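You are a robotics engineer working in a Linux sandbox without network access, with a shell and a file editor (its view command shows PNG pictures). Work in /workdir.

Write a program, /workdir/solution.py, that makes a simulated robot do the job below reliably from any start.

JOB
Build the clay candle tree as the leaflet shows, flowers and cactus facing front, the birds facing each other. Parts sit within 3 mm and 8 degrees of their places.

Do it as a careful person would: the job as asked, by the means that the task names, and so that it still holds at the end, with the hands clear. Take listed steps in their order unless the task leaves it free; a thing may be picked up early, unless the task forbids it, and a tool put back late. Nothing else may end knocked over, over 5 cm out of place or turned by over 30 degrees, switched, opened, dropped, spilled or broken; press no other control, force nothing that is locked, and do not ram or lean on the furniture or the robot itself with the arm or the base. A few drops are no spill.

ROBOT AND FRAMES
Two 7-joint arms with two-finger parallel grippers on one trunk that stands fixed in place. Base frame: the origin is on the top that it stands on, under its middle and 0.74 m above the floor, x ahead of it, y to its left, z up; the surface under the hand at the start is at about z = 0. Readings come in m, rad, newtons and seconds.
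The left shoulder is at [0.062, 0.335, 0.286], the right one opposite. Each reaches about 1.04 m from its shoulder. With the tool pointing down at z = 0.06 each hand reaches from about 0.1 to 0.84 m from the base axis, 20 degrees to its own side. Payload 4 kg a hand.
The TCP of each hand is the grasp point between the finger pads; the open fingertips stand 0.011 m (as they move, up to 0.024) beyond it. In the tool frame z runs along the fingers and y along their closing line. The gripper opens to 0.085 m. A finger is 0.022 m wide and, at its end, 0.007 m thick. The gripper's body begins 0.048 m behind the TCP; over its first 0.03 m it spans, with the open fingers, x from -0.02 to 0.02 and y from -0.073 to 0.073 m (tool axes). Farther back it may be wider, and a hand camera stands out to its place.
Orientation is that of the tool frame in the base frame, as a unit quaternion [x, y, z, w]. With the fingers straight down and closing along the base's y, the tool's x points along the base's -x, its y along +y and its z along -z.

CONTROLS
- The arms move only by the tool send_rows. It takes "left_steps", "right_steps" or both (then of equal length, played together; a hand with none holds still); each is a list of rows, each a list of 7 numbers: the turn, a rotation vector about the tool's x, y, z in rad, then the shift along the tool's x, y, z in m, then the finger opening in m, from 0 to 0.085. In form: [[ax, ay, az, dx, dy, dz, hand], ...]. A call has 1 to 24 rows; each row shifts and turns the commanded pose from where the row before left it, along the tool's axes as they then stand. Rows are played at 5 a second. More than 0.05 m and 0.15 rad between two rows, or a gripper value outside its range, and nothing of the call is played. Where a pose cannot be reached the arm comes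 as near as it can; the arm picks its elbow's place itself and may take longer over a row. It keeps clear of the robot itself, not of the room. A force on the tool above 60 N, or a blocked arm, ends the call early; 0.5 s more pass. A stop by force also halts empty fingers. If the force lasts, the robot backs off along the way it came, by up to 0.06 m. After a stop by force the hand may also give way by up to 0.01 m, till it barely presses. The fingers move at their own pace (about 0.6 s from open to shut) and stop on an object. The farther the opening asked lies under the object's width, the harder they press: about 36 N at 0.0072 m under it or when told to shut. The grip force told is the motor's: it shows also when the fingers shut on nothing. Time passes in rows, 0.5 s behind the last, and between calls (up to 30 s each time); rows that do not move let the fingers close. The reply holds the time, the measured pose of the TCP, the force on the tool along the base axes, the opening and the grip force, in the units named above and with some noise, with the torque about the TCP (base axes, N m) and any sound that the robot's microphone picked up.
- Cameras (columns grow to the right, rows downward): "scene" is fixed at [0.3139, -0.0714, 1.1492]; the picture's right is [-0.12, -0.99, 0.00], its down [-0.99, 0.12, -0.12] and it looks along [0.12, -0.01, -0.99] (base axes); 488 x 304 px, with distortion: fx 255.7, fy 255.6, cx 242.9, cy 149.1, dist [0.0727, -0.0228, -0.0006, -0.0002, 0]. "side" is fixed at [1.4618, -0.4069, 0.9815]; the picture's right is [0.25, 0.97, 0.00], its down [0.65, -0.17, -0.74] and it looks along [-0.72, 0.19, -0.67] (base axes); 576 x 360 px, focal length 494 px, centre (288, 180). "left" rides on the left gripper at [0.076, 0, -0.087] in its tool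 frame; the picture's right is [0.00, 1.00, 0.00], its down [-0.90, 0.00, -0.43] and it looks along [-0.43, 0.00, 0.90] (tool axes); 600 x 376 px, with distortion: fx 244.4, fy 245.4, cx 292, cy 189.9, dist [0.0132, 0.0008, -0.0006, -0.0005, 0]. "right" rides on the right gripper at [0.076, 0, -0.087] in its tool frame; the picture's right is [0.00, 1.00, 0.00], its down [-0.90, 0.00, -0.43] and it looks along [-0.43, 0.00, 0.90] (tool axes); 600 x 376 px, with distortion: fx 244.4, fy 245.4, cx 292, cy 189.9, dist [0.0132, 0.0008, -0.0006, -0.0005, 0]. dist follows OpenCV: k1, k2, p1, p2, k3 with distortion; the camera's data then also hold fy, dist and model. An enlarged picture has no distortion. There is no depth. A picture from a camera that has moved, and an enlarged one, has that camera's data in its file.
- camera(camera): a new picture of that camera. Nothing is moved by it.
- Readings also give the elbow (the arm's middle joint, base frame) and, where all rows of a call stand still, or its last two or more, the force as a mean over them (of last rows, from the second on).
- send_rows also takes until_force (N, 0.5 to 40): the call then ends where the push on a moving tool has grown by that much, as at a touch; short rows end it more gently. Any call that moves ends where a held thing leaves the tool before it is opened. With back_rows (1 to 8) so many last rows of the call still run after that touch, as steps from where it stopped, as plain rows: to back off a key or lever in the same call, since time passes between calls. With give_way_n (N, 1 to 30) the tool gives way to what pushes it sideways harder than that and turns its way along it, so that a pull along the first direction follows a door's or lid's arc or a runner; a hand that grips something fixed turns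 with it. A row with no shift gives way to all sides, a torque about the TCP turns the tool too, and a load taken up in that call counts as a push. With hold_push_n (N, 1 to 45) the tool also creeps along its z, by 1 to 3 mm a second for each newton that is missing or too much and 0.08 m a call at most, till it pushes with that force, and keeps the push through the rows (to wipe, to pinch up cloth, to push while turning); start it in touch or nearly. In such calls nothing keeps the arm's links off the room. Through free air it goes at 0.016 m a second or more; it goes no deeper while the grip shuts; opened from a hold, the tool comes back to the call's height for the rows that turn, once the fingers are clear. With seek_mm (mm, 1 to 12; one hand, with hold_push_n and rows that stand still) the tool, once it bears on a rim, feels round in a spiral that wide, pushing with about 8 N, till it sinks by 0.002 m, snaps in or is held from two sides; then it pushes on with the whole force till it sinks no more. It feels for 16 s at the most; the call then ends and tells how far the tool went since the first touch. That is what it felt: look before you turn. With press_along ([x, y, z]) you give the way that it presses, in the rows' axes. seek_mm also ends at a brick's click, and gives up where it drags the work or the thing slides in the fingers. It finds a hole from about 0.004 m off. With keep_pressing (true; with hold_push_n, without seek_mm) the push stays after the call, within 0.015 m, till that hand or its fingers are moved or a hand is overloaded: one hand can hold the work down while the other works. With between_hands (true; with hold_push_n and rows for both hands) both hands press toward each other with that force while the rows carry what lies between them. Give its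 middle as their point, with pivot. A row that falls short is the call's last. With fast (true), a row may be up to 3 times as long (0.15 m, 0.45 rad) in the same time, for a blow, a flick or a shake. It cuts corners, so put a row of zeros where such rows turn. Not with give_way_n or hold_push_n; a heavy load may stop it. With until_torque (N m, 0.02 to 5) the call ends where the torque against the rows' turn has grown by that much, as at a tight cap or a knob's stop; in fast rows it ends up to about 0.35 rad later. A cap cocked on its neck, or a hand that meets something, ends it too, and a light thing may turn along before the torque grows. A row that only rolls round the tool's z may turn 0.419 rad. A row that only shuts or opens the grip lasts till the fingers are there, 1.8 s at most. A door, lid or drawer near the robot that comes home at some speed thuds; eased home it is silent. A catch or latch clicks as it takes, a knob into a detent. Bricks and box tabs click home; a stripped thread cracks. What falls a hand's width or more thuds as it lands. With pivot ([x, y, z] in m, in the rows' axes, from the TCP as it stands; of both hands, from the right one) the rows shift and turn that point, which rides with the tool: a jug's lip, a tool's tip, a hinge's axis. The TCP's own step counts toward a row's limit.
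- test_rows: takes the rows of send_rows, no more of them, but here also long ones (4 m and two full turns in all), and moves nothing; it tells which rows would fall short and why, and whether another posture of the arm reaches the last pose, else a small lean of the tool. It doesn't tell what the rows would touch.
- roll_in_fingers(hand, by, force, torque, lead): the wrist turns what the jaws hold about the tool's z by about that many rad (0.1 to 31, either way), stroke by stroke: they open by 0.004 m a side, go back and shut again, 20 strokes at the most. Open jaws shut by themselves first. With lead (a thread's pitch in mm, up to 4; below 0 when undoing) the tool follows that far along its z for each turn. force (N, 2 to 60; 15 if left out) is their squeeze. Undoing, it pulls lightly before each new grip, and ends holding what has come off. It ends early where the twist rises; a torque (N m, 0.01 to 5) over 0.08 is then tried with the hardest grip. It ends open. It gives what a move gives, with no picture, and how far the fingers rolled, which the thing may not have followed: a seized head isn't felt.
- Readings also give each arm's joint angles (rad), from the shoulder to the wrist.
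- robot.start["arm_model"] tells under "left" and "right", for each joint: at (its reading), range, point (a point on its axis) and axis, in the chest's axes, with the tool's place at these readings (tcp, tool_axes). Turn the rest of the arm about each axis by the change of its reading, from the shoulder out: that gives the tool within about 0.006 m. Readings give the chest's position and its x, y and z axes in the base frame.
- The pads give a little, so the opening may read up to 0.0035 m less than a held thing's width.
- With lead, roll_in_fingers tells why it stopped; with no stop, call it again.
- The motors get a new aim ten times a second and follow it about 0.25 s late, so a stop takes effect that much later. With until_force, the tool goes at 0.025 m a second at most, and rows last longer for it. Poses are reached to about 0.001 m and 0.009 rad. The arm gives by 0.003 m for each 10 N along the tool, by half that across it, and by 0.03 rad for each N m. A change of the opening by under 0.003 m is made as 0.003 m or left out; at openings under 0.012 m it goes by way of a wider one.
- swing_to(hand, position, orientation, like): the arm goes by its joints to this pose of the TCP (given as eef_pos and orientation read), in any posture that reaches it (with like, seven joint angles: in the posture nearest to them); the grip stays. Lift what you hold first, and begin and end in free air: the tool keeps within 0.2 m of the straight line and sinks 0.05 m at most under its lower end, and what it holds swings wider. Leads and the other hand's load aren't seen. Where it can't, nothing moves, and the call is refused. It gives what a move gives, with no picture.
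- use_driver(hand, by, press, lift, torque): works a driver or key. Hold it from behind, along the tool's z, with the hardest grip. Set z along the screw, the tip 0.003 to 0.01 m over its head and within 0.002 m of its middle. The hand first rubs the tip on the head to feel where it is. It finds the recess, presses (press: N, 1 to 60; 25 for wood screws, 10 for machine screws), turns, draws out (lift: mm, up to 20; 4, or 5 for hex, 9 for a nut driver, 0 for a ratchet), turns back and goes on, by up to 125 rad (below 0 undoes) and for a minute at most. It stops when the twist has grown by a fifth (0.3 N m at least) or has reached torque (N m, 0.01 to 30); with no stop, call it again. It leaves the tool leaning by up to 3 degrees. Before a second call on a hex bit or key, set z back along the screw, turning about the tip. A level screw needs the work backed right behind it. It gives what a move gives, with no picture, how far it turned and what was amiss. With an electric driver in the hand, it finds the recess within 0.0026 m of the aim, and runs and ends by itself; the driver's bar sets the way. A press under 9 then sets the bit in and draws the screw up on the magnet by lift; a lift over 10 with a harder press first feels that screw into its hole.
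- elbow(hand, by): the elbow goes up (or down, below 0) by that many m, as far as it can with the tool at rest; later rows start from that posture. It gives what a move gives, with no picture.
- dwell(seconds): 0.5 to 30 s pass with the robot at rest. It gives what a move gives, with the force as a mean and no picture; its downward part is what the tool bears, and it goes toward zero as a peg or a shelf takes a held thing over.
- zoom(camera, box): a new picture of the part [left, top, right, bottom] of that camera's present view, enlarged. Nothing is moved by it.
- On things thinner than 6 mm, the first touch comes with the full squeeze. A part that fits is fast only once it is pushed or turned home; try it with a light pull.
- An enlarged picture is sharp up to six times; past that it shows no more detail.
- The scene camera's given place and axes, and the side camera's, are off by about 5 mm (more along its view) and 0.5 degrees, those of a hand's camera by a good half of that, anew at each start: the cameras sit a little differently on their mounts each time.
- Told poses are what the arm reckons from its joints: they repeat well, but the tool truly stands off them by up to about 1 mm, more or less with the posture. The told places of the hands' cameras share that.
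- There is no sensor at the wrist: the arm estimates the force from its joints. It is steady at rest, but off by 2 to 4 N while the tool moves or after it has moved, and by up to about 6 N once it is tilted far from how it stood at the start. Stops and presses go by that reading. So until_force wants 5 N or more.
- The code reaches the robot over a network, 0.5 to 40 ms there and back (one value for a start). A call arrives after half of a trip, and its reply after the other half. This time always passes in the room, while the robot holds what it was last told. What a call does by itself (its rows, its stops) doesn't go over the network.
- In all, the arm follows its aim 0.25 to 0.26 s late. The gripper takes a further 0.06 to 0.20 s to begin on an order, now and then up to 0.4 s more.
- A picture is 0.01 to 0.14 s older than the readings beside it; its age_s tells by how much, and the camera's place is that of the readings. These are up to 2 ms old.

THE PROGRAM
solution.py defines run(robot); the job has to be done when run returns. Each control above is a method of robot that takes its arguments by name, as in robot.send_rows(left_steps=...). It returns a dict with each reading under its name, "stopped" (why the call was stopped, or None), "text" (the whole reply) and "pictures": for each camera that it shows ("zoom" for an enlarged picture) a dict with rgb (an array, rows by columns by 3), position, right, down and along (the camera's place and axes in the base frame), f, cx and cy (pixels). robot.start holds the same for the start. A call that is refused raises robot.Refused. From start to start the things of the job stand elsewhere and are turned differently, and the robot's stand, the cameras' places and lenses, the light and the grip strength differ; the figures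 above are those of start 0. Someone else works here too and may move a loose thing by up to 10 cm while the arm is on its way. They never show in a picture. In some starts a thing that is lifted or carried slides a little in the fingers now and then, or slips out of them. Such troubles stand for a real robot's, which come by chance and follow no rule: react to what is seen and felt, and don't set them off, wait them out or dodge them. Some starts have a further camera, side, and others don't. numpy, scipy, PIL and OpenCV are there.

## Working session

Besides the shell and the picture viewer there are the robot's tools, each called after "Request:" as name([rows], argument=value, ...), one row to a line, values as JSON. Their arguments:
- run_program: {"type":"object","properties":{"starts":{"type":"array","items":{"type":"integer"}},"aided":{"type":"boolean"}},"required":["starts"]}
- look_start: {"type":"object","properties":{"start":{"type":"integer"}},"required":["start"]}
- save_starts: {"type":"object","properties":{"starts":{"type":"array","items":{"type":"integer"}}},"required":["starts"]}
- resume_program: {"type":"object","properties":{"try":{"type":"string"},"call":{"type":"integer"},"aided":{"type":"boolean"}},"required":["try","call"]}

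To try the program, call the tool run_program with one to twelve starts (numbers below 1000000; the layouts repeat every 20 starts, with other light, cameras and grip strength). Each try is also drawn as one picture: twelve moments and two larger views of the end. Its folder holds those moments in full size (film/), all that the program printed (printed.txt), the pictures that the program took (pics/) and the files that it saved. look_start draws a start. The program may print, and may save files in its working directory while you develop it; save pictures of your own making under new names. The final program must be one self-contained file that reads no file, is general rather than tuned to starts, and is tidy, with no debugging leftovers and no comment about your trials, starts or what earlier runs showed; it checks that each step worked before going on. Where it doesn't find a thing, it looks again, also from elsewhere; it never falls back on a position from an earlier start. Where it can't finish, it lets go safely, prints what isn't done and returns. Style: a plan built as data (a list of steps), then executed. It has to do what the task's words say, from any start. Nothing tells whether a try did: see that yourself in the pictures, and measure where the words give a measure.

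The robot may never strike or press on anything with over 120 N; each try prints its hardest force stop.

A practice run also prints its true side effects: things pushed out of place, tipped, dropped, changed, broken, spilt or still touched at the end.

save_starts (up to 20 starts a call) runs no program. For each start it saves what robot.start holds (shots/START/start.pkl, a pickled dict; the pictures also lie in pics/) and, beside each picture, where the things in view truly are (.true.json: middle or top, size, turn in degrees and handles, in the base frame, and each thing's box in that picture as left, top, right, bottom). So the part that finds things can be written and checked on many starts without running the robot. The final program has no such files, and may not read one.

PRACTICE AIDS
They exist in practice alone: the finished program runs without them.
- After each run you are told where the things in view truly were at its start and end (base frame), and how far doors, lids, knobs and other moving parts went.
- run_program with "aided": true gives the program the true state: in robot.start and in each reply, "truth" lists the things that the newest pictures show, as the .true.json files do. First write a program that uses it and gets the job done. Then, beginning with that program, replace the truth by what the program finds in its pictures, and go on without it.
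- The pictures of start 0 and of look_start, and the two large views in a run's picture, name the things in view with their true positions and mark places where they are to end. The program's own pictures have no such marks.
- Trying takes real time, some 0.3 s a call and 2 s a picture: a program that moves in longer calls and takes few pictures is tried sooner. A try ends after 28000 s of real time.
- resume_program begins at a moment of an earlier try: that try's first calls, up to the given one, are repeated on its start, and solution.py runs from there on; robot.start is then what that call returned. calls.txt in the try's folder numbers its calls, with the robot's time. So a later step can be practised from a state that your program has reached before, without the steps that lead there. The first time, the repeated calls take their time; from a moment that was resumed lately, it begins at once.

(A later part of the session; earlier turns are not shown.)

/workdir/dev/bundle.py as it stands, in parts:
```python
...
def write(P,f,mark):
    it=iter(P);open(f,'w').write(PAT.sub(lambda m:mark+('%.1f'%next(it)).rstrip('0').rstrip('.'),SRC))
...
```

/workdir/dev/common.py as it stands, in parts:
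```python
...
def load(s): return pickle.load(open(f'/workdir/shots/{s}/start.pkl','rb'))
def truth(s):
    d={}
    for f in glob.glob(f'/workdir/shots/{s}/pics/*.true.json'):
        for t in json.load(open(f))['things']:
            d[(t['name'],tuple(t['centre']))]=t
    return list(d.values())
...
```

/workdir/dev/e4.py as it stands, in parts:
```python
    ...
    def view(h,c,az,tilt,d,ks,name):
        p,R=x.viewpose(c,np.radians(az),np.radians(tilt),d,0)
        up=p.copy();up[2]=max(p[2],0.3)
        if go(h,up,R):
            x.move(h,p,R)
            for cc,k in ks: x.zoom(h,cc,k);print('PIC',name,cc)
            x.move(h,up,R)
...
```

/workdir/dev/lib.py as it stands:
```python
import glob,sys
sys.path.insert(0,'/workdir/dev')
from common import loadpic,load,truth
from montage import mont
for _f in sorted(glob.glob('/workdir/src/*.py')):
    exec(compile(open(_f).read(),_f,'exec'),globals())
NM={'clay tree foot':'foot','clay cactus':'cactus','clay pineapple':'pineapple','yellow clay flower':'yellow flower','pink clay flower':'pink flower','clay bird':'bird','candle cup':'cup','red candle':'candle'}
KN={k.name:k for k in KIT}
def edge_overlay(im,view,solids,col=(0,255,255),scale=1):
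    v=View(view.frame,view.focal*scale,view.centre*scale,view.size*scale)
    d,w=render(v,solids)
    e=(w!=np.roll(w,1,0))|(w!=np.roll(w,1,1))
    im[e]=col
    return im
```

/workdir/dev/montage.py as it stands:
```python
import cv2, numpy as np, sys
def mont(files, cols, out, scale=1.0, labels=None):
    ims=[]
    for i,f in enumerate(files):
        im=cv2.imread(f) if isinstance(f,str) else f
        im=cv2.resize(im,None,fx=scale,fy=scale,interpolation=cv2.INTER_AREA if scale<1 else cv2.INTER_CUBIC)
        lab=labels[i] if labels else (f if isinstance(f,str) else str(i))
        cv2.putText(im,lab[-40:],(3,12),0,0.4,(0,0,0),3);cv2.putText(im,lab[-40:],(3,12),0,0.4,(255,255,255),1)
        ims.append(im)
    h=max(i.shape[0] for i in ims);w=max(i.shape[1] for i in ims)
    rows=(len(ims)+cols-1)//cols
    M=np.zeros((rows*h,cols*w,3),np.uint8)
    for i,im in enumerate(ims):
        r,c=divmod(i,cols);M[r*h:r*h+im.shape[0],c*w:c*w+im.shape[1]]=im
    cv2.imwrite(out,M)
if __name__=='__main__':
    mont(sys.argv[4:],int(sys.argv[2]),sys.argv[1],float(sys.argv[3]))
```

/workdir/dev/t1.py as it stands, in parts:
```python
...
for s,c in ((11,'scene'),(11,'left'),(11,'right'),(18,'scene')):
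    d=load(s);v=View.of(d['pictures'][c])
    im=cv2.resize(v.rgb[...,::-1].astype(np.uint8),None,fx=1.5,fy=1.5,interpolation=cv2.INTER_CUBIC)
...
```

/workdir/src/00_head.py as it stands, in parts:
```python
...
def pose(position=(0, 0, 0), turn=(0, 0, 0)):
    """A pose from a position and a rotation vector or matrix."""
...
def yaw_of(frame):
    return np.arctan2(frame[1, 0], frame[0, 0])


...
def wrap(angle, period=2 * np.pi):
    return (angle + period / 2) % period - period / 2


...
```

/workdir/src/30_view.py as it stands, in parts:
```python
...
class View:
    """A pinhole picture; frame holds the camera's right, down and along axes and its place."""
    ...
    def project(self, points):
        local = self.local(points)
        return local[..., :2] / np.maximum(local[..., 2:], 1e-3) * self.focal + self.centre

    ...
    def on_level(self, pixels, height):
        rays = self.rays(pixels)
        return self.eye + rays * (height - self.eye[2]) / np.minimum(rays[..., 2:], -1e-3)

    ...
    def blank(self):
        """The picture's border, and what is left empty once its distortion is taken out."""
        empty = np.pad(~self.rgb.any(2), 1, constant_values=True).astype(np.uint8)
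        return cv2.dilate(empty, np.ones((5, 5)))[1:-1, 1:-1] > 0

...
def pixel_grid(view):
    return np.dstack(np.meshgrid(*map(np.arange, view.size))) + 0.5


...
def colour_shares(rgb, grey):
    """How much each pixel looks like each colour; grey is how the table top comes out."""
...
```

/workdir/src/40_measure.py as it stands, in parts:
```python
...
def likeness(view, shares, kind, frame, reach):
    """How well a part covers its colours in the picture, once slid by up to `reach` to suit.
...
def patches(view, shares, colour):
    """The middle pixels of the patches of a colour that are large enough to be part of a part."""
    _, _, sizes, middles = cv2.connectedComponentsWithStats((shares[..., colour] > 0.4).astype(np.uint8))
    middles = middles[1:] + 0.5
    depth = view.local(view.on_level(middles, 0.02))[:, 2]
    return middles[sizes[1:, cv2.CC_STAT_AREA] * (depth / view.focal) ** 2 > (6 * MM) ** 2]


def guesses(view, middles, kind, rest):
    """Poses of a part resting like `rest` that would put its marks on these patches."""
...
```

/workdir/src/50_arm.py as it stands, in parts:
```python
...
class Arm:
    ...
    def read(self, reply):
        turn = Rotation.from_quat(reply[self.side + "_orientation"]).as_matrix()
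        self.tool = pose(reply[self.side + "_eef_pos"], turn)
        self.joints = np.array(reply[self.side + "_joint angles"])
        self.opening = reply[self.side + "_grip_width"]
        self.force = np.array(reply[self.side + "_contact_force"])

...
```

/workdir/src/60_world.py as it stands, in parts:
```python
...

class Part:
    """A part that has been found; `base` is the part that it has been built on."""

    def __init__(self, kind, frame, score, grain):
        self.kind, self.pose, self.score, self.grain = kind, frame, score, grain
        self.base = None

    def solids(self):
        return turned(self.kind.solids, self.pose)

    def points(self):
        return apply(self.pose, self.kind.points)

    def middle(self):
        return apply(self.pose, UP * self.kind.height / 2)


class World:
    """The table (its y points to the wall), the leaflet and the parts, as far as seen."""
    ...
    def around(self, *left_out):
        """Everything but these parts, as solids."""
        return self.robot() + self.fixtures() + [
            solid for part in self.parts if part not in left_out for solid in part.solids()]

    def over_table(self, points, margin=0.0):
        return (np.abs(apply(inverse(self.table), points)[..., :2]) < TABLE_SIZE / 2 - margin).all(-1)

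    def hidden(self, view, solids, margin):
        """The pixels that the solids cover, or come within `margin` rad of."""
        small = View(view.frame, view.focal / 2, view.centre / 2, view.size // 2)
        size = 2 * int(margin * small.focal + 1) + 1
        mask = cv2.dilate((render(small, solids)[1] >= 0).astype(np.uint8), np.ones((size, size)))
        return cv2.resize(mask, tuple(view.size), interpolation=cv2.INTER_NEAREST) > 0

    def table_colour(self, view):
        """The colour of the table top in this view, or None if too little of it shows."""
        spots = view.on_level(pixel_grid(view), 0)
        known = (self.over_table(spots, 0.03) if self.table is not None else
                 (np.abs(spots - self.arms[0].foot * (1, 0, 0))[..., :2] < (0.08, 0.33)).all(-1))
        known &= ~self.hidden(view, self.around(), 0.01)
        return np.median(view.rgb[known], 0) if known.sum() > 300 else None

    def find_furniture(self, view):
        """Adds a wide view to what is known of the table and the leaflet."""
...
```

View /workdir/dev/m1.png

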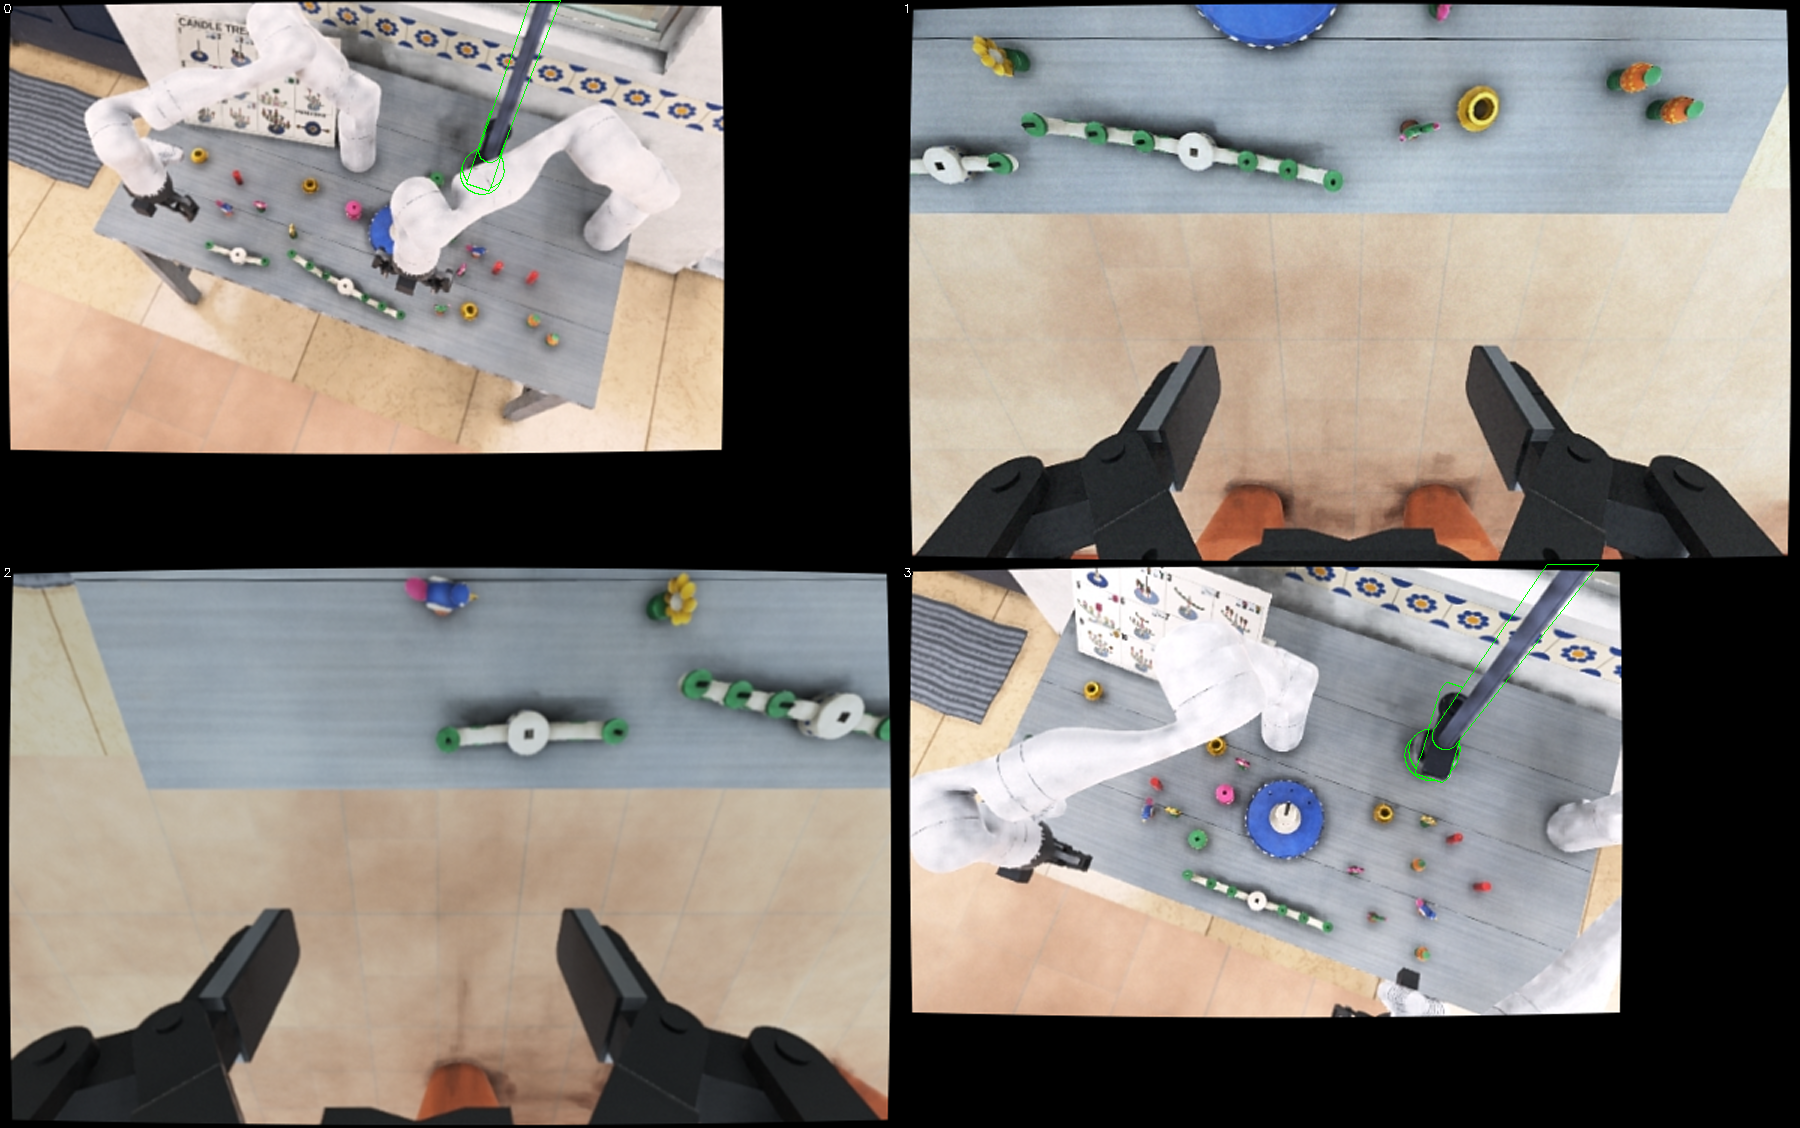

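```bash
cd /workdir && cat >> src/60_world.py <<'E'

    def loose(self, kind=None):
        """The parts that are neither built in nor held."""
        held = [arm.load for arm in self.arms]
        return [part for part in self.parts
                if part.base is None and part not in held and kind in (None, part.kind)]

    def notice(self, view, fallen=()):
        """Brings the loose parts up to date with a view; those of `fallen` kinds may be lying."""
        shares = colour_shares(view.rgb, view.grey)
        blind = np.eye(UNKNOWN + 1)[UNKNOWN]
        spots = view.on_level(pixel_grid(view), 0)
        far = np.linalg.norm(spots - view.eye, axis=2) > min(2.2 * view.eye[2], 2.6 * MM * view.focal)
        shares[far | view.blank() | ~self.over_table(spots, 0.004)] = blind
        shares[self.hidden(view, self.around(*self.loose()), 0.012)] = blind

        def sighting(kind, frame, reach):
            match = likeness(view, shares, kind, frame, reach)
            grain = np.linalg.norm(frame[:3, 3] - view.eye) / view.focal / MM
            return Sighting(kind, match, match.score * match.visible ** 0.5 - 0.12 * grain)

        def account_for(part):
            shares[self.hidden(view, part.solids(), 0.012)] = blind

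        doubtful = {}
        for part in sorted(self.loose(), key=lambda p: -len(p.kind.points)):
            seen = sighting(part.kind, part.pose, 0.008)
            if seen.match.score > SURE_SCORE or seen.match.visible < 0.6 and seen.match.score > 0.3:
                if seen.worth > part.worth and seen.match.visible > 0.9:
                    part.pose, part.worth = seen.match.pose, seen.worth
                account_for(part)
            elif seen.match.visible >= 0.6:
                doubtful[part] = seen
        for kinds in ([FOOT], [LONG_BOUGH], [SHORT_BOUGH], SMALL_KINDS):
            middles = {colour: patches(view, shares, colour) for colour in {kind.colour for kind in kinds}}
            found = [sighting(kind, frame, 0.02 if kind is FOOT else 0.006) for kind in kinds
                     for rest in (kind.rests if kind in fallen else [np.eye(4)])
                     for frame in guesses(view, middles[kind.colour], kind, rest)]
            for seen in sorted(found, key=lambda s: -s.match.score):
                if seen.match.score > LEAST_SCORE and seen.match.visible > 0.6:
                    seen = sighting(seen.kind, seen.match.pose, 0.002)
                    if seen.match.score > LEAST_SCORE and seen.match.visible > 0.6:
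                        account_for(self.enter(seen, doubtful))
        self.parts = [part for part in self.parts if part not in doubtful
                      or doubtful[part].match.score > 0.3 or doubtful[part].match.visible < 0.8]

    def enter(self, seen, doubtful):
        """Takes a sighting for a new part, or for the one that was known in about that place."""
        new = Part(seen.kind, seen.match.pose, seen.worth)
        for old in self.loose():
            same = old.kind is new.kind
            if np.linalg.norm(old.middle() - new.middle()) < (1 if same and KIT[new.kind] == 1 else 0.02):
                gone = old in doubtful and doubtful.pop(old).match.score < seen.match.score - 0.15
                if gone or new.worth > old.worth:
                    old.kind, old.pose, old.worth = new.kind, new.pose, new.worth
                return old
        self.parts.append(new)
        return new
E
python - <<'E'
s=open('/workdir/src/60_world.py').read()
s=s.replace('''class Part:
    """A part that has been found; `base` is the part that it has been built on."""

    def __init__(self, kind, frame, score, grain):
        self.kind, self.pose, self.score, self.grain = kind, frame, score, grain
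        self.base = None
''','''LEAST_SCORE, SURE_SCORE = 0.55, 0.72
SMALL_KINDS = [kind for kind in KIT if kind not in (FOOT, LONG_BOUGH, SHORT_BOUGH)]
Sighting = namedtuple("Sighting", "kind match worth")


class Part:
    """A part that has been found: `worth` rates its best sighting, `base` is what it is built on."""

    def __init__(self, kind, frame, worth):
        self.kind, self.pose, self.worth, self.base = kind, frame, worth, None
''')
open('/workdir/src/60_world.py','w').write(s)
E
cd dev && cat > t3.py <<'E'
from lib import *
import time
ims=[];sc={}
for s in map(int,sys.argv[1:]):
    d=load(s);arms=[Arm(h,d) for h in('left','right')];w=World(arms)
    v=View.of(d['pictures']['scene']);v.grey=w.table_colour(v);w.find_furniture(v)
    us=[]
    for a in arms:
        u=View.of(d['pictures'][a.side]);u.grey=w.table_colour(u)
        if u.grey is not None: w.find_furniture(u);us.append(u)
    t=time.time()
    for u in us: w.notice(u)
    T=truth(s);out=[]
    for p in w.parts:
        c=[(np.linalg.norm(np.array(t['centre'][:2])-p.pose[:2,3]),t) for t in T]
        e,tt=min(c,key=lambda x:x[0])
        k=NM.get(tt['name'],tt['name'])
        m=max(likeness(u,colour_shares(u.rgb,u.grey),p.kind,p.pose,0.004).score for u in us)
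        if e<0.02 and k==p.kind.name:
            dy=wrap(yaw_of(p.pose)/DEG-tt['yaw'],360/p.kind.symmetry) if p.kind.symmetry else 0
            sc.setdefault(k,[]).append((m,e*1000,abs(dy)))
        else: out.append(f'{p.kind.name}({m:.2f}) near {k} {e:.3f}')
    print(s,len(w.parts),round(time.time()-t,1),out)
    for u in us:
        im=u.rgb[...,::-1].astype(np.uint8).copy()
        for p in w.parts:
            x,y=u.project(p.middle()).clip(-999,999).astype(int);cv2.putText(im,p.kind.name,(x,y),0,0.35,(0,0,0),1)
        ims.append(im)
for k,v in sc.items(): v=np.array(v);print(k,len(v),'score',v[:,0].min().round(2),np.median(v[:,0]).round(2),'err',np.median(v[:,1]).round(1),v[:,1].max().round(1),'yaw',v[:,2].max().round())
mont(ims[:15],3,'m1.png',1)
E
python t3.py $(seq 0 19)
```

```text
0 10 1.7 ['short bough(0.56) near long bough 0.022', 'candle(0.88) near cup 0.089', 'cup(0.76) near bird 0.105']
1 9 1.6 ['short bough(0.67) near long bough 0.023', 'cup(0.90) near bird 0.142', 'candle(0.87) near tall bead 0.092']
2 6 1.6 ['candle(0.89) near bird 0.078', 'cup(0.87) near short bough 0.130']
3 9 1.5 ['candle(0.83) near pink flower 0.048']
4 8 1.8 ['short bough(0.73) near long bough 0.027', 'candle(0.88) near cup 0.080', 'cup(0.87) near pink flower 0.073']
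5 8 1.3 ['short bough(0.62) near long bough 0.027', 'candle(0.92) near bird 0.084', 'cup(0.91) near yellow flower 0.100']
6 8 1.4 ['candle(0.88) near short bough 0.081', 'cup(0.86) near bird 0.181']
7 7 1.4 ['cup(0.86) near bird 0.102']
8 8 1.6 ['cup(0.90) near pink flower 0.070', 'candle(0.89) near tall bead 0.091']
9 10 1.2 ['short bough(0.66) near long bough 0.031', 'candle(0.89) near pink flower 0.144', 'cup(0.83) near short bough 0.123']
10 6 1.3 ['short bough(0.65) near long bough 0.014', 'candle(0.90) near pineapple 0.152', 'candle(0.88) near pineapple 0.097']
11 7 1.1 []
12 1 0.4 []
13 10 1.6 ['cup(0.86) near bird 0.072', 'candle(0.90) near cup 0.109']
14 8 1.1 ['candle(0.91) near tall bead 0.085', 'cup(0.91) near short bough 0.151']
15 8 1.5 ['candle(0.94) near cup 0.096', 'cup(0.92) near cup 0.091', 'bird(0.39) near bird 0.486']
16 9 1.8 ['short bough(0.65) near long bough 0.022', 'cup(0.90) near short bough 0.097', 'candle(0.92) near bird 0.064']
17 8 1.7 ['candle(0.91) near cup 0.161', 'cup(0.92) near yellow flower 0.125']
18 5 1.1 ['short bough(0.69) near long bough 0.029', 'bird(0.49) near foot 0.080']
19 10 1.7 ['cup(0.91) near cup 0.092', 'candle(0.90) near bird 0.040', 'bird(0.47) near foot 0.081']
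foot 11 score 0.65 0.9 err 3.3 8.4 yaw 156.0
long bough 9 score 0.65 0.78 err 2.6 6.1 yaw 1.0
cup 19 score 0.86 0.89 err 4.1 6.9 yaw 0.0
tall bead 13 score 0.78 0.89 err 5.3 9.2 yaw 35.0
bird 18 score 0.6 0.72 err 4.0 9.4 yaw 12.0
yellow flower 17 score 0.58 0.73 err 4.7 9.3 yaw 10.0
pink flower 11 score 0.56 0.66 err 3.9 10.6 yaw 13.0
pineapple 5 score 0.59 0.69 err 3.7 6.6 yaw 0.0
short bead 6 score 0.64 0.86 err 3.4 4.2 yaw 45.0
short bough 2 score 0.59 0.7 err 5.2 7.7 yaw 0.0
cactus 1 score 0.59 0.59 err 5.5 5.5 yaw 2.0
```

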